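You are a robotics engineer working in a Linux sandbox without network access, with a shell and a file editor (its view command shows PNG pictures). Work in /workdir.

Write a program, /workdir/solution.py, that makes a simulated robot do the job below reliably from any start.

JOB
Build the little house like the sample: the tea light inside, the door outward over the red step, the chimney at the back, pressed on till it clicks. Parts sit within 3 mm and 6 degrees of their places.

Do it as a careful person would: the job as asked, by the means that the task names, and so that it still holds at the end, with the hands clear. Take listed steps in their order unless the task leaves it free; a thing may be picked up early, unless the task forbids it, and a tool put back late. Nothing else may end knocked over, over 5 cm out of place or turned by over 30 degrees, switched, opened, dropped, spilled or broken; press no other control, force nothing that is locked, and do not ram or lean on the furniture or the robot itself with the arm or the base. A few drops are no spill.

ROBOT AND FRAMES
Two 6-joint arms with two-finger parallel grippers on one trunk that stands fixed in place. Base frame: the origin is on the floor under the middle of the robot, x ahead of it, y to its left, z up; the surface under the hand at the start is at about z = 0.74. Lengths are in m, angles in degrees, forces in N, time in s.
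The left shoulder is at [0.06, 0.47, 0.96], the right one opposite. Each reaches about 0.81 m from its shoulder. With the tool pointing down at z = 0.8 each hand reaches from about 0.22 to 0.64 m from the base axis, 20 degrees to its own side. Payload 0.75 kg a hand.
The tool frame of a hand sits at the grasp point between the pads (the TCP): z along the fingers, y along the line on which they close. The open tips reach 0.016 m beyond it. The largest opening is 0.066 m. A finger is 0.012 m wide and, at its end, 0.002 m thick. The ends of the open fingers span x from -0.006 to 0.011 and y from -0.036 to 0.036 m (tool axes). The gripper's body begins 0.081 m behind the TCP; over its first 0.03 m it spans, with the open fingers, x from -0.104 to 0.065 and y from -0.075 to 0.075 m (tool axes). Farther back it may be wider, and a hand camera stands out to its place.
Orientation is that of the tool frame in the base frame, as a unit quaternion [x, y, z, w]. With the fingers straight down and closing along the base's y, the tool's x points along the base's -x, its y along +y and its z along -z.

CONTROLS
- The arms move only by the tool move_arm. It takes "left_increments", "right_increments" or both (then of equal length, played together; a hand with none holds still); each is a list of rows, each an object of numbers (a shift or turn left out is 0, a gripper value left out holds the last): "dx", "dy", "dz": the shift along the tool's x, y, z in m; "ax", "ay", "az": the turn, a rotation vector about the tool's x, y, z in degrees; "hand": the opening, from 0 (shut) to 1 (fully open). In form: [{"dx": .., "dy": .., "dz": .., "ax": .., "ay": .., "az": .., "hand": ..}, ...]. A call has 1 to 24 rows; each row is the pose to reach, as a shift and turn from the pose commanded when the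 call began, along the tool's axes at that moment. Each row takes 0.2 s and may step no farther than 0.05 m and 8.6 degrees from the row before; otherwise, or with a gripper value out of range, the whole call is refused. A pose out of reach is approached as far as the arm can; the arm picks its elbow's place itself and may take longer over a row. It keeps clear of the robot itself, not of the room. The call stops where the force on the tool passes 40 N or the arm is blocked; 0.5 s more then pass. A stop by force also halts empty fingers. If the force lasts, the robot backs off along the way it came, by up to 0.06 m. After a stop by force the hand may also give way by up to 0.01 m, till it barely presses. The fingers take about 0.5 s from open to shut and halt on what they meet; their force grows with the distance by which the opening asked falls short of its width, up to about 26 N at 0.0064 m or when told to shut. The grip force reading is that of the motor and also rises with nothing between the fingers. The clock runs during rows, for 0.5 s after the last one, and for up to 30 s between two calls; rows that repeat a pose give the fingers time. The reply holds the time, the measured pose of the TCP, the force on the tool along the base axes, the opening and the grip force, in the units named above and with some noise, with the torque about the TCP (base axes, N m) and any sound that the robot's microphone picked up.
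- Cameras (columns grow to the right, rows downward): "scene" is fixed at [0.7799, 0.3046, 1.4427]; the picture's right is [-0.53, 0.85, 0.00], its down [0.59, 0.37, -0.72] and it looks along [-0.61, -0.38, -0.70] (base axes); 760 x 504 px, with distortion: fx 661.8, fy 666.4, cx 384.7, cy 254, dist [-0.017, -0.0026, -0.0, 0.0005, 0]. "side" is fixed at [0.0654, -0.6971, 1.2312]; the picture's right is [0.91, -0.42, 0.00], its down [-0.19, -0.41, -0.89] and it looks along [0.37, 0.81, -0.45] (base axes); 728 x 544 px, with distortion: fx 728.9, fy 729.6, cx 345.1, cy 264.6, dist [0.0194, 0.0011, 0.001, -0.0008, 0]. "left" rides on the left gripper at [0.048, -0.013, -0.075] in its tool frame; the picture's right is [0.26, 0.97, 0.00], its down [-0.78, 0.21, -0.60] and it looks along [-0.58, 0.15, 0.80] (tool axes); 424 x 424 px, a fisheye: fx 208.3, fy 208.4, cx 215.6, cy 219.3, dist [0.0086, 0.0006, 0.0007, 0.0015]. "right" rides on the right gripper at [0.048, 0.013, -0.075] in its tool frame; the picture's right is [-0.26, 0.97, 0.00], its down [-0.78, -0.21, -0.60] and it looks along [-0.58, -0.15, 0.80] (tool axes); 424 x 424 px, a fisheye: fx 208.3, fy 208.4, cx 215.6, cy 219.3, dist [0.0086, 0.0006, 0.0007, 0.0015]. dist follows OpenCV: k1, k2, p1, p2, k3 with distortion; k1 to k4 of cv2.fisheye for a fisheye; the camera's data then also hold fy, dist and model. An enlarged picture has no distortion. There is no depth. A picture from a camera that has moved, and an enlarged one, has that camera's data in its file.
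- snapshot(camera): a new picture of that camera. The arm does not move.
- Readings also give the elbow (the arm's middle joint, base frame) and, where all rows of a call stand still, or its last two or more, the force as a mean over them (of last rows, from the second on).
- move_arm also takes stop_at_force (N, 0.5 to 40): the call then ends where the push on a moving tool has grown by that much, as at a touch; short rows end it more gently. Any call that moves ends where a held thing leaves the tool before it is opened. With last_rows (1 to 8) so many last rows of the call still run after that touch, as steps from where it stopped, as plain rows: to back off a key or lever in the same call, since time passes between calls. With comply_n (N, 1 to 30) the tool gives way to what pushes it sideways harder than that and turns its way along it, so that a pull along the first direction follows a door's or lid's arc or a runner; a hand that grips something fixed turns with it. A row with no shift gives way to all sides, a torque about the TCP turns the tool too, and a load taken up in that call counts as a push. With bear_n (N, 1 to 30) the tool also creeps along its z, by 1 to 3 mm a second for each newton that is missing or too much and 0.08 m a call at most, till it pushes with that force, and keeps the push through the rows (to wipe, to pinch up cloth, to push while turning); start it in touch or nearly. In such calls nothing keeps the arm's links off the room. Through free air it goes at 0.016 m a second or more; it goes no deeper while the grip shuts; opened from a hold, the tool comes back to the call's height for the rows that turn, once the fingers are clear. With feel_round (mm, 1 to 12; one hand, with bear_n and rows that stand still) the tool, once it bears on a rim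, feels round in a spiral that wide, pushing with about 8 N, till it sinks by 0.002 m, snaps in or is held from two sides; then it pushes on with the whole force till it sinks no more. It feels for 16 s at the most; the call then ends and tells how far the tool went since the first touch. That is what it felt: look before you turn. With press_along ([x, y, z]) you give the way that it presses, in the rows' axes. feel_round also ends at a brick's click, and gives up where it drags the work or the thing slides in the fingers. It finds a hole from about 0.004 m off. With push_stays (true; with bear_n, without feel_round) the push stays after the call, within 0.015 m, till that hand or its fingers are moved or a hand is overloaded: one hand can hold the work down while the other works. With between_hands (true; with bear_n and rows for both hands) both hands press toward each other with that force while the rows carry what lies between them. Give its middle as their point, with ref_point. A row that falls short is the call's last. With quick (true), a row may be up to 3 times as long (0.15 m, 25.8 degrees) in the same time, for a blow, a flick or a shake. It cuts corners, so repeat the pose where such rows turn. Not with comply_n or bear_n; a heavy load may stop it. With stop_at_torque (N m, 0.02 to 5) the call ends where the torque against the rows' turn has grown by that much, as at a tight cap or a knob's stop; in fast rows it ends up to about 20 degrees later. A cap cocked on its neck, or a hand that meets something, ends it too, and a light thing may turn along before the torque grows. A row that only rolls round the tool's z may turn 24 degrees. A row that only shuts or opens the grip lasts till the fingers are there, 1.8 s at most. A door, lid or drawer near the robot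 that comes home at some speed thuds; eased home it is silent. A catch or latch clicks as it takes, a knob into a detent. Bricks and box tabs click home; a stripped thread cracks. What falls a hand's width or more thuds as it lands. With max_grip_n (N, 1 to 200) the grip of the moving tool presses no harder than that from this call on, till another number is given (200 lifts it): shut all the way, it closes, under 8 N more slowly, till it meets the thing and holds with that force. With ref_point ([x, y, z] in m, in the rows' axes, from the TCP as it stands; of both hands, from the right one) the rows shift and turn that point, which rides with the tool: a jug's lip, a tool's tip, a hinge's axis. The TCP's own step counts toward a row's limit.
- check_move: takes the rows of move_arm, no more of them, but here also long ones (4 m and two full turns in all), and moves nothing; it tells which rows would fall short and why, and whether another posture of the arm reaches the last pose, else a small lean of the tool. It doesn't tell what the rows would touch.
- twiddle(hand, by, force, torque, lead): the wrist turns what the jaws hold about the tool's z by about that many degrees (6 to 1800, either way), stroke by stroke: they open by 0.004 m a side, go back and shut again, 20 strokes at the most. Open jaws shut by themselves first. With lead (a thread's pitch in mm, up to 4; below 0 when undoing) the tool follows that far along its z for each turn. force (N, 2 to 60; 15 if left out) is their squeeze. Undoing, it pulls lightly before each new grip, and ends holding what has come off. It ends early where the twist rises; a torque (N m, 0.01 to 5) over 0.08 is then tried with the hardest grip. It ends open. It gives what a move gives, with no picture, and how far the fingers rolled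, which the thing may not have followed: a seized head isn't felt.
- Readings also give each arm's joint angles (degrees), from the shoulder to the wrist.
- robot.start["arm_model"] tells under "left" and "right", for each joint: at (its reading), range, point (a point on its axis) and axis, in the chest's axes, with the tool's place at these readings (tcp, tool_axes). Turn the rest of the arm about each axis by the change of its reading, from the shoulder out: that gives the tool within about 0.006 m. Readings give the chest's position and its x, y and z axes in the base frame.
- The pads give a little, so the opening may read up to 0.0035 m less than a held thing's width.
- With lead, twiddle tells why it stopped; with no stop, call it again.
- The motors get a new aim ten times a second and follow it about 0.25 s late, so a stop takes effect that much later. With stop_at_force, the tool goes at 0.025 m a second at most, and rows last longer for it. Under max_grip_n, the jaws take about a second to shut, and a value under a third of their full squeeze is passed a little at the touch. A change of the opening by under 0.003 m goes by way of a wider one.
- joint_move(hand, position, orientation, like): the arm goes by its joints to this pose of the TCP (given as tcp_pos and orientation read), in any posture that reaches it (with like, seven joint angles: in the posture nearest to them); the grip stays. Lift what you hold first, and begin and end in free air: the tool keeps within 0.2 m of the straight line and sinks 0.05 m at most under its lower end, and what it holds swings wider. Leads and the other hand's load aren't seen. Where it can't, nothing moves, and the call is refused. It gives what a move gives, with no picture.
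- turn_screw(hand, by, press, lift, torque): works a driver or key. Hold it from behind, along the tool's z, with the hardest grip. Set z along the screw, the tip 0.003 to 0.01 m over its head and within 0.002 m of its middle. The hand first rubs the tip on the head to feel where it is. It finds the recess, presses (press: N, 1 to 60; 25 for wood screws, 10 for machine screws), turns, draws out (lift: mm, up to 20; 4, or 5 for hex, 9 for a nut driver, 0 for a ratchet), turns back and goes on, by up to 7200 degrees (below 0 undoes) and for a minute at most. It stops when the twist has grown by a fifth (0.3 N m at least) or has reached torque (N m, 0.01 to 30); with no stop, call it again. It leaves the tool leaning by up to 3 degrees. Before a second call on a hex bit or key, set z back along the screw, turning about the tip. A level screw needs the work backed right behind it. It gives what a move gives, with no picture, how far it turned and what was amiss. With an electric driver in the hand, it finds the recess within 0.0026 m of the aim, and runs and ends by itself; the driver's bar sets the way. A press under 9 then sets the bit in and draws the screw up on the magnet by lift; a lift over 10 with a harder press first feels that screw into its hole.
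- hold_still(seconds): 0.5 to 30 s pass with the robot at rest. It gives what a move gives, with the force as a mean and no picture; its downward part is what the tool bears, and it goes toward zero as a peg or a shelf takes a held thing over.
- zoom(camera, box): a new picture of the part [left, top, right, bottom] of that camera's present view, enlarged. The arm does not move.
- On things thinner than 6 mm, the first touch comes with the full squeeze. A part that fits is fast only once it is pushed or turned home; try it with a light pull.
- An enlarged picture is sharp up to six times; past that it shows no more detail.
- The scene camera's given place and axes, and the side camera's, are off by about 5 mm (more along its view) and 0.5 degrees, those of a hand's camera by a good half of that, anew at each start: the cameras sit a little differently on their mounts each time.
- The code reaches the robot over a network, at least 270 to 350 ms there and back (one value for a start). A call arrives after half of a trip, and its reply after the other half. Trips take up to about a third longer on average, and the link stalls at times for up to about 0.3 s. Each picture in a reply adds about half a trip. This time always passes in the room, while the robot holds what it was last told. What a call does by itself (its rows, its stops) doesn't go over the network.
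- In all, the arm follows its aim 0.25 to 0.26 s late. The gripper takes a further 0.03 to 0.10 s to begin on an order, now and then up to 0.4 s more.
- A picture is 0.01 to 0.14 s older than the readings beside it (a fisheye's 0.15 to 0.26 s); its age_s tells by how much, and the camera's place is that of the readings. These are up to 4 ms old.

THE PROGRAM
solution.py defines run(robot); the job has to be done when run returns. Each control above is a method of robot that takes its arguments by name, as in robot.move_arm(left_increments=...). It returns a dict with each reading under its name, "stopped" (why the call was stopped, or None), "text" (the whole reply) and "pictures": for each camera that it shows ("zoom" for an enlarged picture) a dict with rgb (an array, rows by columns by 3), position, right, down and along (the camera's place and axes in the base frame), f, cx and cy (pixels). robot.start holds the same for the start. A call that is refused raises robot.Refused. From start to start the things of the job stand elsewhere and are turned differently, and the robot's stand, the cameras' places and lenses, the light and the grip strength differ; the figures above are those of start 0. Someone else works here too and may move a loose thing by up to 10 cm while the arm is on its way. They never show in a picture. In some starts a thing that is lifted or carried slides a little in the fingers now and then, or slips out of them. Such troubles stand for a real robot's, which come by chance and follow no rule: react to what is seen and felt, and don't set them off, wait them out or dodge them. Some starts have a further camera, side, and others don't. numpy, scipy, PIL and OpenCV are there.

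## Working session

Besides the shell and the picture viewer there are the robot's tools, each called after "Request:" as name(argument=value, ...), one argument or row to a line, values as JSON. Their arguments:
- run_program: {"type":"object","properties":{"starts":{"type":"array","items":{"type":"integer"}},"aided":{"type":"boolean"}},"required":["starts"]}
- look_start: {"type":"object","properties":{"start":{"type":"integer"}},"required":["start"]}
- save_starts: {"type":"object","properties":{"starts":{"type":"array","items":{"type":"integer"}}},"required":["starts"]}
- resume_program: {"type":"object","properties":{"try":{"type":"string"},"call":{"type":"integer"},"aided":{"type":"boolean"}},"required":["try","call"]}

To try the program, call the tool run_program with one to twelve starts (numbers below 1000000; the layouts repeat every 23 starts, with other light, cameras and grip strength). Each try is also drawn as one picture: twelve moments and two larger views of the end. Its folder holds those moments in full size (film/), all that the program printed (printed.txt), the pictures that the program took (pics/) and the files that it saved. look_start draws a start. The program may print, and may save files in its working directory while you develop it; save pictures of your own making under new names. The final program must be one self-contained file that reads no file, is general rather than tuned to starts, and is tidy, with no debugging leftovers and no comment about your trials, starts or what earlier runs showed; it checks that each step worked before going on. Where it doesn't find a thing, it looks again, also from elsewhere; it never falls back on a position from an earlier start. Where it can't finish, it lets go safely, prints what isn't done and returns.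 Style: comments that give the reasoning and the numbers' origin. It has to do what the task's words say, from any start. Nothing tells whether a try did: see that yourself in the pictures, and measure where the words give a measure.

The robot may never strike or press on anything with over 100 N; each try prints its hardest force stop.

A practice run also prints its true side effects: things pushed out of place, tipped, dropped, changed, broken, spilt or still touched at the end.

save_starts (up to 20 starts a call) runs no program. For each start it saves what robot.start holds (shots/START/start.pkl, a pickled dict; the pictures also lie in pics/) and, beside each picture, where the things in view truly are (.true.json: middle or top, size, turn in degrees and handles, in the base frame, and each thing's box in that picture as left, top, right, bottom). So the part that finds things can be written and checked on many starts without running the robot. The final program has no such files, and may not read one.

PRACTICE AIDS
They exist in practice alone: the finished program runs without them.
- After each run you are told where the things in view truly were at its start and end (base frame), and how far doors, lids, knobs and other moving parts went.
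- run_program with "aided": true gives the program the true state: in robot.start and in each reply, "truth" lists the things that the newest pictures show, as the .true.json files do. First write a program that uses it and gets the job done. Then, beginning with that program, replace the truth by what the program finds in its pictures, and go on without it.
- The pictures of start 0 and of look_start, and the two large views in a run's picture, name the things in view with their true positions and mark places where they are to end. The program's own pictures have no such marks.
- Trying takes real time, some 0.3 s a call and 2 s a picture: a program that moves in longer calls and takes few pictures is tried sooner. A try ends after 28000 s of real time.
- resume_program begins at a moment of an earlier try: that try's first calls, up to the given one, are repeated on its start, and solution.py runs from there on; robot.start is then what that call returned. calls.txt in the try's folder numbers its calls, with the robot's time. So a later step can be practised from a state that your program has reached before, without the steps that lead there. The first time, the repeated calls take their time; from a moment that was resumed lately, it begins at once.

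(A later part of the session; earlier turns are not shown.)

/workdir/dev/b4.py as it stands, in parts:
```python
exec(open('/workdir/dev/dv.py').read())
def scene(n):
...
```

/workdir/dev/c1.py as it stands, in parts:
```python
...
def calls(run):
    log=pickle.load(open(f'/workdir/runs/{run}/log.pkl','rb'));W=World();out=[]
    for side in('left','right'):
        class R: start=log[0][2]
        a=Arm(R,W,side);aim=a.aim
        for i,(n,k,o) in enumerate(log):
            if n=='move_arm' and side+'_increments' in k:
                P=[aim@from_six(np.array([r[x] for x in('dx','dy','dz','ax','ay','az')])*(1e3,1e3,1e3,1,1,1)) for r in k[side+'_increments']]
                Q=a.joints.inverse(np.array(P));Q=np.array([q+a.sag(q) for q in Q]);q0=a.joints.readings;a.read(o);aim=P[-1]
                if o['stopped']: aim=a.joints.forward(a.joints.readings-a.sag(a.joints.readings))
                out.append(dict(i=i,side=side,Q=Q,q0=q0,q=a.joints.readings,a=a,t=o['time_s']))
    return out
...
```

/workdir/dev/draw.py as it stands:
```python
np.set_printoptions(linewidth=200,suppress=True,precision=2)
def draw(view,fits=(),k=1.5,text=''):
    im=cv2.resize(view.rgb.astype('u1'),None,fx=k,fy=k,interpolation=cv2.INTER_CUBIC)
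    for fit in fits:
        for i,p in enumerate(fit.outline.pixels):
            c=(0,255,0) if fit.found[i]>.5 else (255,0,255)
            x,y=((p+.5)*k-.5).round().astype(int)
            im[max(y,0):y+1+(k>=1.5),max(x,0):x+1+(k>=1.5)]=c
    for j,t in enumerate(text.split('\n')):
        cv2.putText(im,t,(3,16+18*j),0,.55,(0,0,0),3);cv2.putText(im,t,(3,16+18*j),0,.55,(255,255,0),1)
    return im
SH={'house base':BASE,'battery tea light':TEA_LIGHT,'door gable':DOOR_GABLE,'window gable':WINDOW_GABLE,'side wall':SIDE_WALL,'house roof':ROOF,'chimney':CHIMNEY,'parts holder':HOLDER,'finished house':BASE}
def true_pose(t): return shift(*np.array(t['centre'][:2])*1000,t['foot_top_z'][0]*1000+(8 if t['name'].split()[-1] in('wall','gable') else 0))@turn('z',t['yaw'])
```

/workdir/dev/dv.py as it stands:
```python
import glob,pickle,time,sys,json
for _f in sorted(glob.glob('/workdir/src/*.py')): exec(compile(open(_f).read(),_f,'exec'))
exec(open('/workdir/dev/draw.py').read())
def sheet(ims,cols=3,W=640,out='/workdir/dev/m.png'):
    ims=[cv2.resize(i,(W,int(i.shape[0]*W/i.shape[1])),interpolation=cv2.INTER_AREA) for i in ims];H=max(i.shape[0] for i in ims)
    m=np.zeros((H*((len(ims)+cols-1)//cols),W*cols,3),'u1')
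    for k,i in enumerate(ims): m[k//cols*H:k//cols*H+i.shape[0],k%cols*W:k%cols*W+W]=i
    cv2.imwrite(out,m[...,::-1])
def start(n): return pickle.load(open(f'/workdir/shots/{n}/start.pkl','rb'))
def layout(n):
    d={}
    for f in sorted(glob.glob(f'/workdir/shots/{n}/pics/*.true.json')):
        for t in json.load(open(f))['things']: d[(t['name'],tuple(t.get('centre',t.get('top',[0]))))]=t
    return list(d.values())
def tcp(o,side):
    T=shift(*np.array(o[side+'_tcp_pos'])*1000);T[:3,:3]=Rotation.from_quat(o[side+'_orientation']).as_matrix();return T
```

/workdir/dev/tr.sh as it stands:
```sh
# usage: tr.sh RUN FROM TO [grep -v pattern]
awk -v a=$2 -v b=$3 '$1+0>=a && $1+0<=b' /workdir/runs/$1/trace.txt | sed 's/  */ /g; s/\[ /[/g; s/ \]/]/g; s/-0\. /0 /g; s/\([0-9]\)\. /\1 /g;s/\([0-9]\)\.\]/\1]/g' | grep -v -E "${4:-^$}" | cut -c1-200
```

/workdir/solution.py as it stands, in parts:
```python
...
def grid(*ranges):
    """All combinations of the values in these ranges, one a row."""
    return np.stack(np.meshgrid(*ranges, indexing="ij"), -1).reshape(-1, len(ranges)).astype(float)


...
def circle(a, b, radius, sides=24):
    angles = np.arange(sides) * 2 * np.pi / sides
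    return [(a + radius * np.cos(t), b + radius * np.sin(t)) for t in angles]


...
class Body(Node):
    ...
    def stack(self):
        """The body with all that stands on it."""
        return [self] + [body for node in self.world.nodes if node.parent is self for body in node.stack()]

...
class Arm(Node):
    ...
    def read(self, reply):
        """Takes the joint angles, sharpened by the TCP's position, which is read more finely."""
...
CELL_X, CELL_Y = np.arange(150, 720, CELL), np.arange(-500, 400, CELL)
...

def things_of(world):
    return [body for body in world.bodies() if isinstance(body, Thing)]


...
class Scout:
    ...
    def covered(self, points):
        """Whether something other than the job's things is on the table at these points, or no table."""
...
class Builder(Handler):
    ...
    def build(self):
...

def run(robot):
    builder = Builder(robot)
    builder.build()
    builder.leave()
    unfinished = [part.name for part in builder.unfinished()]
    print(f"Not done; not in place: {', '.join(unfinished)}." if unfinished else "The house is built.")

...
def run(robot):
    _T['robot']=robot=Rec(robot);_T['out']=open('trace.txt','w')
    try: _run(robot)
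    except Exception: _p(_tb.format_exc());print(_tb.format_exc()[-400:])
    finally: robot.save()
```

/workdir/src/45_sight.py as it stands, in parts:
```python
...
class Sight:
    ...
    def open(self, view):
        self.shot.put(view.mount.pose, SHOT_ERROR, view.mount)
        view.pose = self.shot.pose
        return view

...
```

Request:
run_program(
  starts=[13,14,46,48,62,65,66,67,68,61,63,64],
  aided=true,
)

```text
start 13: the program ran to its end; ended at 1165 s after 513 calls; force stops 0; side effects: none; picture: runs/022_start13/film.png
truly, at the start (base frame, m): house base middle [0.513, -0.042, 0.754], turned -63.0 degrees; battery tea light middle [0.368, -0.09, 0.758], turned -60.0 degrees; door gable middle [0.417, 0.126, 0.801], turned -27.0 degrees; window gable middle [0.451, 0.194, 0.801], turned -27.0 degrees; side wall middle [0.434, 0.16, 0.782], turned -27.0 degrees; side wall middle [0.4, 0.092, 0.782], turned -27.0 degrees; house roof middle [0.374, -0.195, 0.777], turned 90.0 degrees; chimney middle [0.367, 0.004, 0.752], turned -101.0 degrees; parts holder middle [0.426, 0.143, 0.748], turned -117.0 degrees; sample card middle [0.349, -0.315, 0.752], turned -90.0 degrees; finished house middle [0.516, -0.255, 0.823], turned -114.0 degrees; blue rag middle [0.639, 0.216, 0.743], its own corners [[0.557, 0.286, 0.743], [0.569, 0.139, 0.743], [0.715, 0.147, 0.746], [0.704, 0.294, 0.743]], 100% lying open
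truly, at the end (base frame, m): house base middle [0.369, -0.041, 0.754], turned -95.0 degrees; battery tea light middle [0.369, -0.041, 0.776], turned -93.0 degrees; door gable middle [0.337, -0.038, 0.811], turned -95.0 degrees; window gable middle [0.401, -0.044, 0.811], turned -94.0 degrees; side wall middle [0.371, -0.006, 0.792], turned -5.0 degrees; side wall middle [0.366, -0.076, 0.792], turned -4.0 degrees; house roof middle [0.37, -0.041, 0.856], turned -95.0 degrees; chimney middle [0.398, -0.044, 0.894], turned -16.0 degrees; staff middle [0.475, -0.537, 0.817], turned -90.0 degrees; sample card middle [0.349, -0.315, 0.752], turned -90.0 degrees; hat bobble middle [0.33, -0.55, 0.749], turned -90.0 degrees; toy drum middle [0.39, -0.55, 0.752], turned -90.0 degrees; nutcracker arm middle [0.475, -0.585, 0.78], turned -90.0 degrees; nutcracker body middle [0.365, -0.65, 0.778], turned -100.0 degrees; parts holder middle [0.475, -0.585, 0.754], turned -90.0 degrees; finished house middle [0.516, -0.255, 0.823], turned -114.0 degrees
The house is built.

start 14: the program ran to its end; ended at 1559 s after 704 calls; force stops 0; side effects: none; picture: runs/022_start14/film.png
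truly, at the start (base frame, m): house base middle [0.455, 0.017, 0.754], turned 156.0 degrees; battery tea light middle [0.273, 0.04, 0.758], turned 54.0 degrees; door gable middle [0.366, 0.176, 0.801], turned 21.0 degrees; window gable middle [0.34, 0.247, 0.801], turned 21.0 degrees; side wall middle [0.353, 0.212, 0.782], turned 21.0 degrees; side wall middle [0.38, 0.141, 0.782], turned 21.0 degrees; house roof middle [0.295, -0.112, 0.777], turned 102.0 degrees; chimney middle [0.407, -0.1, 0.752], turned -13.0 degrees; finished house middle [0.468, -0.261, 0.823], turned -55.0 degrees; parts holder middle [0.36, 0.194, 0.748], turned -69.0 degrees; sample card middle [0.299, -0.265, 0.752], turned -90.0 degrees; blue rag middle [0.589, 0.266, 0.743], its own corners [[0.507, 0.336, 0.743], [0.519, 0.189, 0.743], [0.665, 0.197, 0.746], [0.654, 0.344, 0.743]], 100% lying open
truly, at the end (base frame, m): house base middle [0.408, 0.024, 0.754], turned 158.0 degrees; battery tea light middle [0.409, 0.024, 0.776], turned -179.0 degrees; door gable middle [0.421, 0.054, 0.811], turned 158.0 degrees; window gable middle [0.386, -0.029, 0.808], turned -22.0 degrees; side wall middle [0.431, 0.015, 0.793], turned -112.0 degrees; side wall middle [0.382, 0.035, 0.793], turned -112.0 degrees; house roof middle [0.384, -0.004, 0.845], turned 160.0 degrees; chimney middle [0.779, -0.245, 0.749], turned -55.0 degrees; staff middle [0.425, -0.487, 0.817], turned -90.0 degrees; toy drum middle [0.34, -0.5, 0.752], turned -90.0 degrees; hat bobble middle [0.28, -0.5, 0.749], turned -90.0 degrees; nutcracker arm middle [0.425, -0.535, 0.78], turned -90.0 degrees; nutcracker body middle [0.315, -0.6, 0.778], turned -100.0 degrees; sample card middle [0.299, -0.265, 0.752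], turned -90.0 degrees; nutcracker arm middle [0.425, -0.583, 0.78], turned -90.0 degrees; parts holder middle [0.425, -0.535, 0.754], turned -90.0 degrees
@320 Trouble: the chimney is not where it was.
@555 Trouble: the chimney is not to be found.
@703 Trouble: the chimney is not to be found.
Not done; not in place: roof, chimney.

start 46: the program ran to its end; ended at 830 s after 375 calls; force stops 0; side effects: none; picture: runs/022_start46/film.png
truly, at the start (base frame, m): house base middle [0.469, -0.101, 0.754], turned 99.0 degrees; battery tea light middle [0.388, 0.056, 0.758], turned -8.0 degrees; door gable middle [0.429, 0.167, 0.801], turned 29.0 degrees; window gable middle [0.391, 0.233, 0.801], turned 29.0 degrees; side wall middle [0.41, 0.2, 0.782], turned 29.0 degrees; side wall middle [0.447, 0.134, 0.782], turned 29.0 degrees; house roof middle [0.323, -0.121, 0.777], turned -86.0 degrees; chimney middle [0.363, -0.01, 0.752], turned -73.0 degrees; parts holder middle [0.419, 0.183, 0.748], turned -61.0 degrees; finished house middle [0.425, -0.259, 0.823], turned -92.0 degrees; sample card middle [0.299, -0.265, 0.752], turned -90.0 degrees; blue rag middle [0.589, 0.266, 0.743], its own corners [[0.507, 0.336, 0.743], [0.519, 0.189, 0.743], [0.665, 0.197, 0.746], [0.654, 0.344, 0.743]], 100% lying open; staff middle [0.425, -0.487, 0.817], turned -90.0 degrees
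truly, at the end (base frame, m): house base middle [0.452, 0.004, 0.754], turned 97.0 degrees; battery tea light middle [0.453, 0.005, 0.776], turned -29.0 degrees; door gable middle [0.484, 0.008, 0.811], turned 97.0 degrees; window gable middle [0.421, 0.0, 0.811], turned -83.0 degrees; side wall middle [0.457, -0.031, 0.792], turned -173.0 degrees; side wall middle [0.449, 0.039, 0.792], turned 7.0 degrees; house roof middle [0.452, 0.004, 0.855], turned 97.0 degrees; chimney middle [0.424, 0.001, 0.894], turned -69.0 degrees; staff middle [0.425, -0.487, 0.817], turned -90.0 degrees; finished house middle [0.425, -0.259, 0.823], turned -92.0 degrees; sample card middle [0.299, -0.265, 0.752], turned -90.0 degrees; hat bobble middle [0.28, -0.5, 0.749], turned -90.0 degrees; toy drum middle [0.34, -0.5, 0.752], turned -90.0 degrees; nutcracker arm middle [0.425, -0.535, 0.78], turned -90.0 degrees; nutcracker body middle [0.315, -0.6, 0.778], turned -100.0 degrees; parts holder middle [0.425, -0.535, 0.754], turned -90.0 degrees
The house is built.

start 48: the program ran to its end; ended at 1042 s after 466 calls; force stops 0; side effects: none; picture: runs/022_start48/film.png
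truly, at the start (base frame, m): house base middle [0.573, -0.121, 0.754], turned 37.0 degrees; battery tea light middle [0.391, -0.101, 0.758], turned 87.0 degrees; door gable middle [0.493, 0.085, 0.801], turned -18.0 degrees; window gable middle [0.517, 0.158, 0.801], turned -18.0 degrees; side wall middle [0.505, 0.122, 0.782], turned -18.0 degrees; side wall middle [0.481, 0.049, 0.782], turned -18.0 degrees; house roof middle [0.423, -0.2, 0.777], turned -96.0 degrees; chimney middle [0.415, -0.051, 0.752], turned 65.0 degrees; sample card middle [0.399, -0.365, 0.752], turned -90.0 degrees; finished house middle [0.523, -0.408, 0.823], turned -74.0 degrees; parts holder middle [0.499, 0.103, 0.748], turned -108.0 degrees; staff middle [0.525, -0.587, 0.817], turned -90.0 degrees; hat bobble middle [0.38, -0.6, 0.749], turned -90.0 degrees
truly, at the end (base frame, m): house base middle [0.401, -0.027, 0.754], turned -14.0 degrees; battery tea light middle [0.401, -0.026, 0.776], turned 45.0 degrees; door gable middle [0.393, -0.058, 0.811], turned -14.0 degrees; window gable middle [0.409, 0.004, 0.811], turned -14.0 degrees; side wall middle [0.367, -0.018, 0.792], turned -105.0 degrees; side wall middle [0.435, -0.035, 0.792], turned -104.0 degrees; house roof middle [0.401, -0.028, 0.856], turned -14.0 degrees; chimney middle [0.407, -0.001, 0.894], turned 52.0 degrees; sample card middle [0.376, -0.37, 0.752], turned -86.0 degrees; finished house middle [0.523, -0.408, 0.823], turned -74.0 degrees; staff middle [0.525, -0.587, 0.817], turned -90.0 degrees; hat bobble middle [0.38, -0.6, 0.749], turned -90.0 degrees; toy drum middle [0.44, -0.6, 0.752], turned -90.0 degrees; nutcracker body middle [0.415, -0.7, 0.778], turned -100.0 degrees; nutcracker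 arm middle [0.525, -0.635, 0.78], turned -90.0 degrees; parts holder middle [0.525, -0.635, 0.754], turned -90.0 degrees
The house is built.

start 62: the program ran to its end; ended at 736 s after 346 calls; force stops 0; side effects: none; picture: runs/022_start62/film.png
truly, at the start (base frame, m): house base middle [0.431, -0.015, 0.754], turned -89.0 degrees; battery tea light middle [0.285, 0.006, 0.758], turned 157.0 degrees; door gable middle [0.291, 0.138, 0.801], turned 4.0 degrees; window gable middle [0.285, 0.214, 0.801], turned 4.0 degrees; side wall middle [0.288, 0.176, 0.782], turned 4.0 degrees; side wall middle [0.293, 0.1, 0.782], turned 4.0 degrees; house roof middle [0.397, -0.171, 0.777], turned -176.0 degrees; chimney middle [0.338, -0.03, 0.752], turned -110.0 degrees; parts holder middle [0.289, 0.157, 0.748], turned -86.0 degrees; sample card middle [0.299, -0.315, 0.752], turned -90.0 degrees; finished house middle [0.474, -0.339, 0.823], turned -83.0 degrees; blue rag middle [0.589, 0.216, 0.743], its own corners [[0.507, 0.286, 0.743], [0.519, 0.139, 0.743], [0.665, 0.147, 0.746], [0.654, 0.294, 0.743]], 100% lying open
truly, at the end (base frame, m): house base middle [0.431, -0.015, 0.754], turned -89.0 degrees; battery tea light middle [0.43, -0.016, 0.776], turned 42.0 degrees; door gable middle [0.399, -0.016, 0.811], turned -89.0 degrees; window gable middle [0.463, -0.015, 0.811], turned -89.0 degrees; side wall middle [0.43, 0.02, 0.792], turned 1.0 degrees; side wall middle [0.432, -0.05, 0.792], turned 1.0 degrees; house roof middle [0.431, -0.016, 0.856], turned -89.0 degrees; chimney middle [0.459, -0.015, 0.894], turned -110.0 degrees; staff middle [0.425, -0.537, 0.817], turned -90.0 degrees; sample card middle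 [0.299, -0.315, 0.752], turned -90.0 degrees; hat bobble middle [0.28, -0.55, 0.749], turned -90.0 degrees; toy drum middle [0.34, -0.55, 0.752], turned -90.0 degrees; finished house middle [0.474, -0.339, 0.823], turned -83.0 degrees; nutcracker arm middle [0.425, -0.585, 0.78], turned -90.0 degrees; nutcracker body middle [0.315, -0.65, 0.778], turned -100.0 degrees; parts holder middle [0.287, 0.16, 0.748], turned -86.0 degrees
The house is built.

start 65: the program ran to its end; ended at 722 s after 346 calls; force stops 0; side effects: none; picture: runs/022_start65/film.png
truly, at the start (base frame, m): house base middle [0.475, -0.066, 0.754], turned -74.0 degrees; battery tea light middle [0.304, 0.021, 0.758], turned -55.0 degrees; door gable middle [0.345, 0.147, 0.801], turned 4.0 degrees; window gable middle [0.339, 0.223, 0.801], turned 4.0 degrees; side wall middle [0.342, 0.185, 0.782], turned 4.0 degrees; side wall middle [0.347, 0.11, 0.782], turned 4.0 degrees; house roof middle [0.293, -0.142, 0.777], turned -27.0 degrees; chimney middle [0.304, -0.039, 0.752], turned 87.0 degrees; parts holder middle [0.343, 0.166, 0.748], turned -86.0 degrees; sample card middle [0.299, -0.315, 0.752], turned -90.0 degrees; blue rag middle [0.589, 0.216, 0.743], its own corners [[0.507, 0.286, 0.743], [0.519, 0.139, 0.743], [0.665, 0.147, 0.746], [0.654, 0.294, 0.743]], 100% lying open; finished house middle [0.421, -0.333, 0.823], turned -89.0 degrees
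truly, at the end (base frame, m): house base middle [0.382, 0.005, 0.754], turned -85.0 degrees; battery tea light middle [0.382, 0.005, 0.776], turned 42.0 degrees; door gable middle [0.35, 0.002, 0.811], turned -86.0 degrees; window gable middle [0.414, 0.007, 0.811], turned -85.0 degrees; side wall middle [0.379, 0.039, 0.792], turned 5.0 degrees; side wall middle [0.384, -0.03, 0.792], turned 5.0 degrees; house roof middle [0.382, 0.005, 0.856], turned -86.0 degrees; chimney middle [0.41, 0.007, 0.894], turned 56.0 degrees; finished house middle [0.421, -0.333, 0.823], turned -89.0 degrees; sample card middle [0.299, -0.315, 0.752], turned -90.0 degrees; staff middle [0.425, -0.537, 0.817], turned -90.0 degrees; hat bobble middle [0.28, -0.55, 0.749], turned -90.0 degrees; toy drum middle [0.34, -0.55, 0.752], turned -90.0 degrees; nutcracker arm middle [0.425, -0.585, 0.78], turned -90.0 degrees; parts holder middle [0.338, 0.169, 0.748], turned -86.0 degrees; parts holder middle [0.425, -0.585, 0.754], turned -90.0 degrees
The house is built.

start 66: the program ran to its end; ended at 1686 s after 733 calls; force stops 0; side effects: th ground on the floor; th side1 on the floor; th front on the floor; th side2 on the floor; th light on the floor; picture: runs/022_start66/film.png
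truly, at the start (base frame, m): house base middle [0.591, -0.12, 0.754], turned -96.0 degrees; battery tea light middle [0.449, -0.065, 0.758], turned 6.0 degrees; door gable middle [0.474, 0.043, 0.801], turned -1.0 degrees; window gable middle [0.475, 0.119, 0.801], turned -1.0 degrees; side wall middle [0.474, 0.081, 0.782], turned -1.0 degrees; side wall middle [0.474, 0.005, 0.782], turned -1.0 degrees; house roof middle [0.555, -0.283, 0.777], turned -166.0 degrees; chimney middle [0.446, -0.206, 0.752], turned -20.0 degrees; parts holder middle [0.474, 0.062, 0.748], turned -91.0 degrees; sample card middle [0.449, -0.415, 0.752], turned -90.0 degrees
truly, at the end (base frame, m): house base middle [0.228, -0.142, 0.043], turned 150.0 degrees; battery tea light middle [-0.158, -0.607, 0.018], turned 55.0 degrees; window gable middle [0.472, 0.12, 0.801], turned 0.0 degrees; side wall middle [0.116, -0.329, 0.003], turned 89.0 degrees; house roof middle [0.555, -0.283, 0.777], turned -166.0 degrees; chimney middle [0.446, -0.206, 0.752], turned -20.0 degrees; sample card middle [0.449, -0.415, 0.752], turned -90.0 degrees; finished house middle [0.569, -0.441, 0.823], turned -92.0 degrees
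@596 Trouble: the base is not to be found.
@732 Trouble: the base is not to be found.
Not done; not in place: tea light, side wall, side wall, door gable, window gable, roof, chimney.

start 67: the program ran to its end; ended at 783 s after 366 calls; force stops 0; side effects: none; picture: runs/022_start67/film.png
truly, at the start (base frame, m): house base middle [0.507, -0.23, 0.754], turned -88.0 degrees; battery tea light middle [0.376, -0.129, 0.758], turned -139.0 degrees; door gable middle [0.377, 0.04, 0.801], turned 25.0 degrees; window gable middle [0.345, 0.109, 0.801], turned 25.0 degrees; side wall middle [0.361, 0.074, 0.782], turned 25.0 degrees; side wall middle [0.393, 0.005, 0.782], turned 25.0 degrees; house roof middle [0.369, -0.288, 0.777], turned -84.0 degrees; chimney middle [0.388, -0.188, 0.752], turned 36.0 degrees; finished house middle [0.488, -0.431, 0.823], turned -83.0 degrees; sample card middle [0.349, -0.415, 0.752], turned -90.0 degrees; parts holder middle [0.369, 0.057, 0.748], turned -65.0 degrees; staff middle [0.475, -0.637, 0.817], turned -90.0 degrees; blue rag middle [0.639, 0.116, 0.743], its own corners [[0.557, 0.186, 0.743], [0.569, 0.039, 0.743], [0.715, 0.047, 0.746], [0.704, 0.194, 0.743]], 100% lying open; toy drum middle [0.39, -0.65, 0.752], turned -90.0 degrees; hat bobble middle [0.33, -0.65, 0.749], turned -90.0 degrees; nutcracker arm middle [0.475, -0.685, 0.78], turned -90.0 degrees
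truly, at the end (base frame, m): house base middle [0.507, -0.23, 0.754], turned -88.0 degrees; battery tea light middle [0.507, -0.23, 0.776], turned -166.0 degrees; door gable middle [0.474, -0.231, 0.811], turned -88.0 degrees; window gable middle [0.539, -0.229, 0.811], turned 92.0 degrees; side wall middle [0.505, -0.195, 0.792], turned 2.0 degrees; side wall middle [0.508, -0.265, 0.792], turned 2.0 degrees; house roof middle [0.506, -0.23, 0.856], turned -88.0 degrees; chimney middle [0.534, -0.229, 0.894], turned 40.0 degrees; sample card middle [0.349, -0.415, 0.752], turned -90.0 degrees; finished house middle [0.488, -0.431, 0.823], turned -83.0 degrees; staff middle [0.475, -0.637, 0.817], turned -90.0 degrees; hat bobble middle [0.33, -0.65, 0.749], turned -90.0 degrees
The house is built.

start 68: the program ran to its end; ended at 750 s after 352 calls; force stops 0; side effects: none; picture: runs/022_start68/film.png
truly, at the start (base frame, m): house base middle [0.453, -0.096, 0.754], turned 4.0 degrees; battery tea light middle [0.312, -0.146, 0.758], turned -77.0 degrees; door gable middle [0.386, 0.04, 0.801], turned -11.0 degrees; window gable middle [0.4, 0.114, 0.801], turned -11.0 degrees; side wall middle [0.393, 0.077, 0.782], turned -11.0 degrees; side wall middle [0.378, 0.002, 0.782], turned -11.0 degrees; house roof middle [0.466, -0.25, 0.777], turned -37.0 degrees; chimney middle [0.371, -0.274, 0.752], turned 162.0 degrees; parts holder middle [0.389, 0.058, 0.748], turned -101.0 degrees; sample card middle [0.349, -0.415, 0.752], turned -90.0 degrees; finished house middle [0.515, -0.416, 0.823], turned -123.0 degrees; blue rag middle [0.639, 0.116, 0.743], its own corners [[0.557, 0.186, 0.743], [0.569, 0.039, 0.743],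 [0.715, 0.047, 0.746], [0.704, 0.194, 0.743]], 100% lying open
truly, at the end (base frame, m): house base middle [0.408, -0.095, 0.754], turned -8.0 degrees; battery tea light middle [0.409, -0.095, 0.776], turned -114.0 degrees; door gable middle [0.404, -0.127, 0.811], turned -8.0 degrees; window gable middle [0.412, -0.064, 0.811], turned -8.0 degrees; side wall middle [0.374, -0.091, 0.792], turned -98.0 degrees; side wall middle [0.443, -0.101, 0.792], turned 82.0 degrees; house roof middle [0.408, -0.095, 0.856], turned -7.0 degrees; chimney middle [0.412, -0.067, 0.894], turned -174.0 degrees; sample card middle [0.349, -0.415, 0.752], turned -90.0 degrees; finished house middle [0.515, -0.416, 0.823], turned -123.0 degrees; staff middle [0.475, -0.637, 0.817], turned -90.0 degrees; hat bobble middle [0.33, -0.65, 0.749], turned -90.0 degrees; toy drum middle [0.39, -0.65, 0.752], turned -90.0 degrees; nutcracker arm middle [0.475, -0.685, 0.78], turned -90.0 degrees; nutcracker body middle [0.365, -0.75, 0.778], turned -100.0 degrees; parts holder middle [0.475, -0.685, 0.754], turned -90.0 degrees
The house is built.

start 61: the program ran to its end; ended at 866 s after 414 calls; force stops 0; side effects: none; picture: runs/022_start61/film.png
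truly, at the start (base frame, m): house base middle [0.415, -0.064, 0.754], turned -68.0 degrees; battery tea light middle [0.27, 0.006, 0.758], turned 110.0 degrees; door gable middle [0.382, 0.098, 0.801], turned 2.0 degrees; window gable middle [0.379, 0.173, 0.801], turned 2.0 degrees; side wall middle [0.38, 0.136, 0.782], turned 2.0 degrees; side wall middle [0.383, 0.06, 0.782], turned 2.0 degrees; house roof middle [0.295, -0.236, 0.777], turned -84.0 degrees; chimney middle [0.266, -0.132, 0.752], turned -33.0 degrees; finished house middle [0.452, -0.276, 0.823], turned -93.0 degrees; parts holder middle [0.381, 0.117, 0.748], turned -88.0 degrees; sample card middle [0.299, -0.365, 0.752], turned -90.0 degrees; blue rag middle [0.589, 0.166, 0.743], its own corners [[0.507, 0.236, 0.743], [0.519, 0.089, 0.743], [0.665, 0.097, 0.746], [0.654, 0.244, 0.743]], 100% lying open; staff middle [0.425, -0.587, 0.817], turned -90.0 degrees; decoupage glue lid middle [0.583, -0.602, 0.832], turned -110.0 degrees; toy drum middle [0.34, -0.6, 0.752], turned -90.0 degrees
truly, at the end (base frame, m): house base middle [0.389, -0.061, 0.754], turned -69.0 degrees; battery tea light middle [0.39, -0.061, 0.776], turned -19.0 degrees; door gable middle [0.359, -0.073, 0.811], turned -68.0 degrees; window gable middle [0.419, -0.049, 0.811], turned -68.0 degrees; side wall middle [0.376, -0.029, 0.792], turned 22.0 degrees; side wall middle [0.402, -0.093, 0.792], turned 22.0 degrees; house roof middle [0.39, -0.061, 0.856], turned -68.0 degrees; chimney middle [0.416, -0.05, 0.894], turned -158.0 degrees; staff middle [0.425, -0.587, 0.817], turned -90.0 degrees; sample card middle [0.299, -0.365, 0.752], turned -90.0 degrees; finished house middle [0.452, -0.276, 0.823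], turned -93.0 degrees; toy drum middle [0.34, -0.6, 0.752], turned -90.0 degrees; hat bobble middle [0.28, -0.6, 0.749], turned -90.0 degrees; nutcracker arm middle [0.425, -0.635, 0.78], turned -90.0 degrees; parts holder middle [0.425, -0.635, 0.754], turned -90.0 degrees; nutcracker body middle [0.315, -0.7, 0.778], turned -100.0 degrees
@294 Trouble: the roof is not where it was.
The house is built.

start 63: the program ran to its end; ended at 811 s after 381 calls; force stops 0; side effects: none; picture: runs/022_start63/film.png
truly, at the start (base frame, m): house base middle [0.572, -0.137, 0.754], turned 38.0 degrees; battery tea light middle [0.41, -0.052, 0.758], turned 66.0 degrees; door gable middle [0.471, 0.088, 0.801], turned 8.0 degrees; window gable middle [0.461, 0.164, 0.801], turned 8.0 degrees; side wall middle [0.466, 0.126, 0.782], turned 8.0 degrees; side wall middle [0.476, 0.051, 0.782], turned 8.0 degrees; house roof middle [0.421, -0.227, 0.777], turned -85.0 degrees; chimney middle [0.434, -0.124, 0.752], turned -57.0 degrees; parts holder middle [0.469, 0.107, 0.748], turned -82.0 degrees; sample card middle [0.399, -0.365, 0.752], turned -90.0 degrees; finished house middle [0.559, -0.333, 0.823], turned -107.0 degrees; blue rag middle [0.689, 0.166, 0.743], its own corners [[0.607, 0.236, 0.743], [0.619, 0.089, 0.743], [0.765, 0.097, 0.746], [0.754, 0.244, 0.743]], 100% lying open; staff middle [0.525, -0.587, 0.817], turned -90.0 degrees
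truly, at the end (base frame, m): house base middle [0.424, -0.048, 0.754], turned -34.0 degrees; battery tea light middle [0.425, -0.048, 0.776], turned -28.0 degrees; door gable middle [0.406, -0.075, 0.811], turned -34.0 degrees; window gable middle [0.442, -0.021, 0.811], turned -34.0 degrees; side wall middle [0.395, -0.029, 0.792], turned -124.0 degrees; side wall middle [0.453, -0.068, 0.792], turned 56.0 degrees; house roof middle [0.424, -0.048, 0.855], turned -34.0 degrees; chimney middle [0.44, -0.024, 0.894], turned 29.0 degrees; sample card middle [0.399, -0.365, 0.752], turned -90.0 degrees; finished house middle [0.559, -0.333, 0.823], turned -107.0 degrees; staff middle [0.525, -0.587, 0.817], turned -90.0 degrees; hat bobble middle [0.38, -0.6, 0.749], turned -90.0 degrees; toy drum middle [0.44, -0.6, 0.752], turned -90.0 degrees
The house is built.

start 64: the program ran to its end; ended at 778 s after 379 calls; force stops 0; side effects: none; picture: runs/022_start64/film.png
truly, at the start (base frame, m): house base middle [0.446, -0.163, 0.754], turned -63.0 degrees; battery tea light middle [0.284, -0.217, 0.758], turned -35.0 degrees; door gable middle [0.382, -0.008, 0.801], turned -3.0 degrees; window gable middle [0.386, 0.068, 0.801], turned -3.0 degrees; side wall middle [0.384, 0.03, 0.782], turned -3.0 degrees; side wall middle [0.38, -0.045, 0.782], turned -3.0 degrees; house roof middle [0.313, -0.32, 0.777], turned -81.0 degrees; chimney middle [0.417, -0.275, 0.752], turned -89.0 degrees; finished house middle [0.463, -0.439, 0.823], turned -115.0 degrees; parts holder middle [0.383, 0.011, 0.748], turned -93.0 degrees; sample card middle [0.299, -0.465, 0.752], turned -90.0 degrees; blue rag middle [0.589, 0.066, 0.743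], its own corners [[0.507, 0.136, 0.743], [0.519, -0.011, 0.743], [0.665, -0.003, 0.746], [0.654, 0.144, 0.743]], 100% lying open; staff middle [0.425, -0.687, 0.817], turned -90.0 degrees; decoupage glue lid middle [0.583, -0.702, 0.832], turned -110.0 degrees; toy drum middle [0.34, -0.7, 0.752], turned -90.0 degrees; decoupage glue jar middle [0.583, -0.702, 0.788], turned -110.0 degrees
truly, at the end (base frame, m): house base middle [0.446, -0.163, 0.754], turned -63.0 degrees; battery tea light middle [0.446, -0.163, 0.776], turned -160.0 degrees; door gable middle [0.417, -0.177, 0.811], turned -63.0 degrees; window gable middle [0.474, -0.148, 0.811], turned 117.0 degrees; side wall middle [0.43, -0.131, 0.792], turned 26.0 degrees; side wall middle [0.461, -0.194, 0.792], turned 26.0 degrees; house roof middle [0.446, -0.162, 0.856], turned -63.0 degrees; chimney middle [0.471, -0.15, 0.894], turned -93.0 degrees; sample card middle [0.299, -0.465, 0.752], turned -90.0 degrees; finished house middle [0.463, -0.439, 0.823], turned -115.0 degrees; staff middle [0.425, -0.687, 0.817], turned -90.0 degrees
The house is built.
```

```bash
cd /workdir; cat > dev/tw.py <<'E'
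# usage: tw.py RUN NAME[,NAME] [FROM] [STEP] : history of true places in the room
import pickle,sys,numpy as np
l=pickle.load(open(f'/workdir/runs/{sys.argv[1]}/log.pkl','rb'));last={};a=sys.argv+['0','3'][len(sys.argv)-3:]
for i,(n,k,o) in enumerate(l):
    for t in o.get('truth',[]):
        if any(x in t['name'] for x in sys.argv[2].split(',')) and 'centre' in t:
            c=np.array(t['centre'])*1000;v=np.r_[c,t['tilt'],t['yaw']]
            if all(np.abs(v-u).max()>float(a[4]) for u in last.get(t['name'],[])[-2 if 'side' in t['name'] or 'holder' in t['name'] else -1:]):
                last.setdefault(t['name'],[]).append(v)
                if i>=int(a[3]): print(i,t['name'][:12],*v.round().astype(int),end=' | ')
print()
E
python3 dev/tw.py 022_start66 base; sh dev/tr.sh 022_start66 0 480 "glide|see|try" | cut -c1-110 | head -60
```

```text
0 house base 591 -120 754 0 -96 | 106 house base 422 -105 754 0 -97 | 107 house base 378 -98 753 2 -97 | 108 house base 374 -96 753 2 -97 | 144 house base 372 -96 753 9 -97 | 147 house base 373 -96 753 4 -97 | 250 house base 371 -96 753 8 -97 | 251 house base 372 -96 753 4 -97 | 284 house base 371 -96 753 8 -97 | 288 house base 372 -96 753 4 -97 | 431 house base 369 -96 753 16 -97 | 434 house base 306 -134 123 43 122 | 435 house base 220 -137 48 33 155 | 545 house base 224 -139 45 32 152 | 707 house base 228 -141 43 30 150 | 
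 0 0 SURVEY
 7 22 FIND sample,base,holder,roof,tea light,chimney
 51 74 FIND_DOOR
 57 82 cal ('l', array([-0.28, -0.34, 0.19, 1.04, -1.36, -1.77])) ('r', array([0.51, 0.84, -1.3 , -2.56, 0.56,
 58 82 PICK right tea light G(lean 15 hd -120 tip [0 0 10] w37)
 58 82 TAKE right tea light G(lean 15 hd -120 tip [0 0 10] w37)
 73 118 DELIVER right P(base [596 -120 758])
 73 118 PUT right P(base [596 -120 758])
 85 146 RELEASE right base
 91 154 => tea light [0.3 -0.3 0.4 0 -0.1 -0.1]
 92 154 SLIDE_BASE [372.7 -92.5 -96.2]
 92 154 TAKE right base G(lean 20 hd 90 tip [0 0 22] w63)
 113 214 => [371.98 -96.13 -97.28]
 114 214 ADVANCE side wall
 114 214 PICK right side wall G(lean 25 hd 0 tip [-7 0 47] w6)
 114 214 TAKE right side wall G(lean 25 hd 0 tip [-7 0 47] w6)
 132 259 DELIVER right P(base [370 -133 766])
 132 259 PUT right P(base [370 -133 766])
 146 297 RELEASE right base
 152 305 => side wall [-2.3 0.5 1.7 1 2.6 -0.3]
 153 305 ADVANCE side wall
 153 305 PICK right side wall G(lean 10 hd 0 tip [0 0 45] w6)
 153 305 TAKE right side wall G(lean 10 hd 0 tip [0 0 45] w6)
 169 344 DELIVER right P(base [367 -132 766])
 169 344 PUT right P(base [367 -132 766])
 180 371 RELEASE right base
 186 379 => side wall [-1 0.2 4.4 0.5 6.5 -0]
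 187 379 ADVANCE side wall
 187 379 PICK right side wall G(lean 10 hd 0 tip [0 0 45] w6)
 187 379 TAKE right side wall G(lean 10 hd 0 tip [0 0 45] w6)
 202 413 DELIVER right P(base [368 -132 766])
 202 413 PUT right P(base [368 -132 766])
 214 445 RELEASE right base
 220 453 => side wall [-0.6 -0.1 3.6 0.3 6.6 -0.2]
 221 453 ADVANCE side wall
 221 453 PICK right side wall G(lean 10 hd 0 tip [0 0 45] w6)
 221 453 TAKE right side wall G(lean 10 hd 0 tip [0 0 45] w6)
 237 491 DELIVER right P(base [367 -132 766])
 237 491 PUT right P(base [367 -132 766])
 250 527 RELEASE right base
 256 535 => side wall [-0.9 -0.2 4.6 0.4 6.5 0.1]
 257 535 ADVANCE side wall
 257 535 PICK right side wall G(lean 10 hd 0 tip [0 0 45] w6)
 257 535 TAKE right side wall G(lean 10 hd 0 tip [0 0 45] w6)
 274 576 DELIVER right P(base [366 -132 766])
 274 576 PUT right P(base [366 -132 766])
 287 612 RELEASE right base
 293 620 => side wall [-1.4 -0.1 4.5 0.4 6.7 0]
 294 620 ADVANCE side wall
 294 620 PICK right side wall G(lean 10 hd 0 tip [0 0 45] w6)
 294 620 TAKE right side wall G(lean 10 hd 0 tip [0 0 45] w6)
 308 651 DELIVER right P(base [366 -132 766])
 308 651 PUT right P(base [366 -132 766])
 320 683 RELEASE right base
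 326 691 => side wall [-1.9 0.4 4.6 0.5 6.8 -0.1]
 327 691 ADVANCE side wall
 327 691 PICK right side wall G(lean 10 hd 0 tip [0 0 45] w6)
 327 691 TAKE right side wall G(lean 10 hd 0 tip [0 0 45] w6)
 342 726 DELIVER right P(base [365 -132 766])
 342 726 PUT right P(base [365 -132 766])
```

```bash
cd /workdir; ls dev; cat dev/rec.py | head -40
```

```text
a1.py
a2.py
a3.py
a4.py
a5.py
a6.py
a7.py
b1.py
b2.py
b3.py
b4.py
b5.py
c1.py
c2.py
c3.py
c4.py
c5.py
c6.py
c7.py
c8.py
cfg.py
dims.py
draw.py
dv.py
ed.py
h1.py
inject.py
kin.pkl
lay.py
lib0.py
lib1.py
m.png
m1.png
mkreplay.py
mont.py
o1.txt
o2.txt
pics.py
rec.py
rect.py
sag.npy
study.py
summ.py
summ.txt
summ2.py
th.py
tr.sh
trace.py
tw.py
x1.py
x2.py
x3.py
x4.py
import pickle as _pk, time as _tm, traceback as _tb
class Rec:
    """Records every call."""
    def __init__(s,r): s._r=r;s.start=r.start;s.Refused=r.Refused;s.log=[('start',{},r.start)];s.last=r.start
    def __getattr__(s,n):
        def f(**k):
            o=getattr(s._r,n)(**k);s.log.append((n,k,o));s.last=o
            extra={a:b for a,b in o.items() if not a.startswith(('left','right','chest','text','pictures','truth','time_s','taken','stopped in')) and 'times;' not in a and b is not None}
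            if extra: (_p if '_p' in globals() else print)('!!',n,extra)
            return o
        return f
    def note(s,**k): s.log[-1][1].update({'_'+a:b for a,b in k.items()})
    def save(s): _pk.dump(s.log,open('log.pkl','wb'))
```

```bash
cd /workdir; cat > dev/rp.py <<'E'
# replays a run's log through its own solution.py up to a call; gives the builder as `b`
import pickle,os,sys,numpy as np,cv2
class Stop(BaseException): pass
class Replay:
    Refused=ZeroDivisionError
    def __init__(s,log,upto): s.l=log;s.i=0;s.upto=upto;s.start=log[0][2]
    def __getattr__(s,n):
        def f(**k):
            if s.i>=s.upto: raise Stop
            s.i+=1;assert s.l[s.i][0]==n,(s.i,n,s.l[s.i][0]);return s.l[s.i][2]
        return f
def replay(run,upto,cur=False):
    import glob
    src=''.join(open(f).read() for f in sorted(glob.glob('/workdir/src/*.py'))) if cur else open(f'/workdir/runs/{run}/solution.py').read()
    g={};exec(compile(src[:src.index('\ndef run(robot)')],run,'exec'),g)
    log=pickle.load(open(f'/workdir/runs/{run}/log.pkl','rb'));b=g['Builder'](Replay(log,upto))
    try: b.build()
    except Stop: pass
    return b,g,log
E
cat > /tmp/t.py <<'E'
exec(open('/workdir/dev/dv.py').read());exec(open('/workdir/dev/rp.py').read())
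ims=[]
for r in ('66','48','63','14','67','65'):
    c=[int(x.split()[0]) for x in open(f'/workdir/runs/022_start{r}/trace.txt') if ' cal ' in x][0]
    b,g,log=replay('022_start'+r,c);bare,nb=b.sight.votes
    im=np.stack([nb*60,bare*60,255*~b.covered(grid(CELL_X,CELL_Y)).reshape(bare.shape)//2],-1).clip(0,255).astype('u1')
    card=[t['centre'][0] for _,_,o in log for t in o.get('truth',[]) if 'card' in t['name']][0]*1000
    im=cv2.resize(im,None,fx=4,fy=4,interpolation=0);y=int((card-100-150)/5*4+2);im[y,::3]=255
    for t in g['things_of'](b.world):
        for p in t.corners: cv2.circle(im,(int((p[1]+500)*.8+2),int((p[0]-150)*.8+2)),1,(255,255,255))
    cv2.putText(im,r,(5,25),0,.9,(255,255,255),2);ims.append(im)
sheet(ims,3,520)
E
time python3 /tmp/t.py
```

```text
real	2m12.100s
user	2m18.070s
sys	0m30.722s
```

View /workdir/dev/m.png

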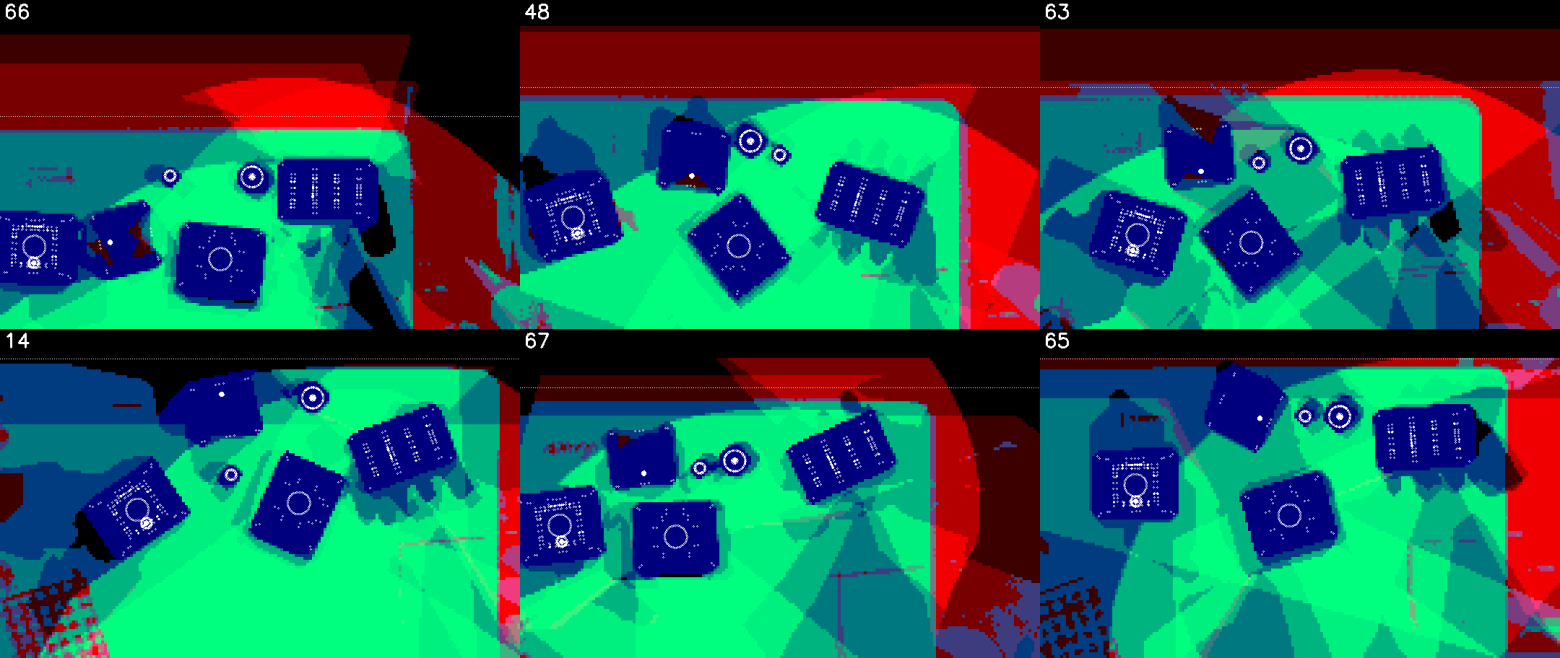

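```bash
cd /workdir; python3 dev/tw.py 022_start48 card,roof 0 8 | cut -c1-900; sh dev/tr.sh 022_start48 0 200 "glide|see|try|TAKE|PUT|REL" | cut -c1-110 | tail -14; echo; python3 dev/tw.py 022_start14 roof,chimney,window 240 3 | cut -c1-2000;  sh dev/tr.sh 022_start14 240 440 "glide|see|try|TAKE|PUT" | cut -c1-200 | head -50
```

```text
0 house roof 423 -200 777 0 -96 | 0 sample card 399 -365 752 0 -90 | 99 house roof 424 -201 798 0 -96 | 103 house roof 415 -293 796 5 -59 | 108 house roof 413 -294 789 17 -59 | 109 sample card 384 -370 752 0 -90 | 117 house roof 414 -293 777 0 -59 | 393 house roof 413 -293 798 0 -59 | 397 house roof 400 -24 936 0 -14 | 398 house roof 399 -25 869 0 -14 | 403 house roof 399 -25 860 0 -14 | 
 47 73 PICK right tea light G(lean 10 hd -150 tip [0 0 10] w37)
 62 108 DELIVER right P(base [574 -124 758])
 82 153 => tea light [-0.4 -0.5 0.3 -0.1 -0.3 -0.1]
 83 153 INSPECT chimney chimney
 85 153 PICK right roof G(lean 5 hd 90 tip [0 0 52] w13)
 102 205 DELIVER right P( [415 -295 740])
 124 242 => roof [-230.1 -43.1 -77.4 0 -0.1 -95.9]
 125 242 PICK right chimney G(lean 0 hd 60 tip [0 0 11] w18)
 142 295 DELIVER right P( [370 -145 740])
 159 324 => chimney [-125.4 85.1 -63.9 0 0 -0.7]
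 160 324 SLIDE_BASE [393 -23.9 -13]
 180 382 => [400.3 -29.1 -14.39]
 181 382 ADVANCE side wall
 181 382 PICK left side wall G(lean 25 hd 0 tip [-7 0 47] w6)

240 window gable 388 -14 941 2 -22 | 241 window gable 390 -17 836 0 -23 | 246 window gable 396 -5 822 0 -22 | 248 window gable 396 -7 826 0 -22 | 252 window gable 395 -4 814 2 -22 | 291 house roof 297 -112 797 0 102 | 295 house roof 407 23 871 0 158 | 300 house roof 409 23 861 0 158 | 305 house roof 408 24 856 0 158 | 315 chimney 362 -71 752 0 -13 | 316 chimney 349 -62 752 0 -14 | 352 chimney 349 -64 770 0 -14 | 356 chimney 398 -1 921 0 -42 | 361 chimney 398 -1 910 1 -41 | 363 chimney 397 -3 905 1 -42 | 364 chimney 398 -1 912 0 -42 | 368 window gable 395 -9 811 4 -22 | 368 house roof 406 19 856 0 157 | 368 chimney 397 -4 905 3 -41 | 369 window gable 393 -13 811 9 -22 | 369 house roof 404 13 856 0 157 | 369 chimney 396 -4 903 20 -39 | 370 house roof 402 8 858 5 157 | 370 chimney 396 -8 897 46 -35 | 372 house roof 399 5 856 1 158 | 372 chimney 392 -10 897 63 -33 | 373 window gable 391 -17 811 14 -22 | 373 chimney 391 -12 893 71 -30 | 374 window gable 390 -20 810 18 -22 | 374 house roof 394 -1 855 3 159 | 374 chimney 388 -14 890 84 -24 | 375 window gable 386 -30 807 32 -22 | 375 house roof 389 -6 843 17 157 | 375 chimney 386 -14 892 106 -13 | 376 house roof 385 -4 845 16 160 | 376 chimney 391 -19 870 50 60 | 377 chimney 779 -245 749 86 -55 | 
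 254 532 RELEASE left base
 260 540 => window gable [0.2 0 0 0.1 0.2 0.1]
 261 540 INSPECT chimney chimney
 263 540 MEASURE_HOUSE
 273 561 => [-0.4 -0.3 0.4 0.5 0.5 -0.1] [-0.3 0.1 0.1 -0.3 0 -0] [0 -0.1 -0.1 -0.5 0.1 -0.3] [0.1 -0.2 -0.2 0 -0.1 0.2] [0.2 0 0 0 0.2 0.1]
 273 561 ADVANCE roof
 273 561 PICK right roof G(lean 15 hd -90 tip [0 0 52] w13)
 294 612 DELIVER right P(base [408 18 818])
 305 636 RELEASE right base
 311 644 => roof [-0.2 -0.6 -0.6 0.2 -0.2 -0.1]
 312 644 INSPECT chimney chimney
 314 644 ADVANCE chimney
 314 644 PICK right chimney G(lean 10 hd 30 tip [0 0 11] w18)
 320 654 TROUBLE the chimney is not where it was
 320 654 RECOVER
 321 654 FIND chimney
 342 662 => chimney [348.4 -67.8 752] tilt 0 yaw 4 TRUE [349 -62 752] tilt 0 yaw -14.0
 342 662 ADVANCE chimney
 342 662 PICK right chimney G(lean 10 hd 90 tip [0 0 11] w18)
 355 703 DELIVER right P(roof [398 -7 882])
 371 744 PRESS right
 375 761 RELEASE right roof
 381 769 INSPECT base,tea light,side wall,side wall,door gable,window gable,roof,chimney chimney
 392 794 => chimney [-7.8 -9.2 -21.3 -3.2 0.7 0.7]
 393 794 INSPECT base,tea light,side wall,side wall,door gable,window gable,roof roof
 402 811 FIND roof,chimney
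 403 817 HUNT roof
 405 817 HUNT_AT roof [500 -110 750] 
 417 840 likely [418 -34 831] tilt 80 8s [406, 407, 410, 413, 417]
 417 840 HUNT_AT roof [408.9 16.9 855.1] 
 429 870 likely [385 -10 845] tilt 16 8s [418, 419, 422, 425, 429]
 429 870 => roof [385.1 -9.8 844.6] tilt 17 yaw 159 TRUE [384 -4 845] tilt 17 yaw 160.0
 429 870 HUNT chimney
 431 870 HUNT_AT chimney [330 -485 750] 
```

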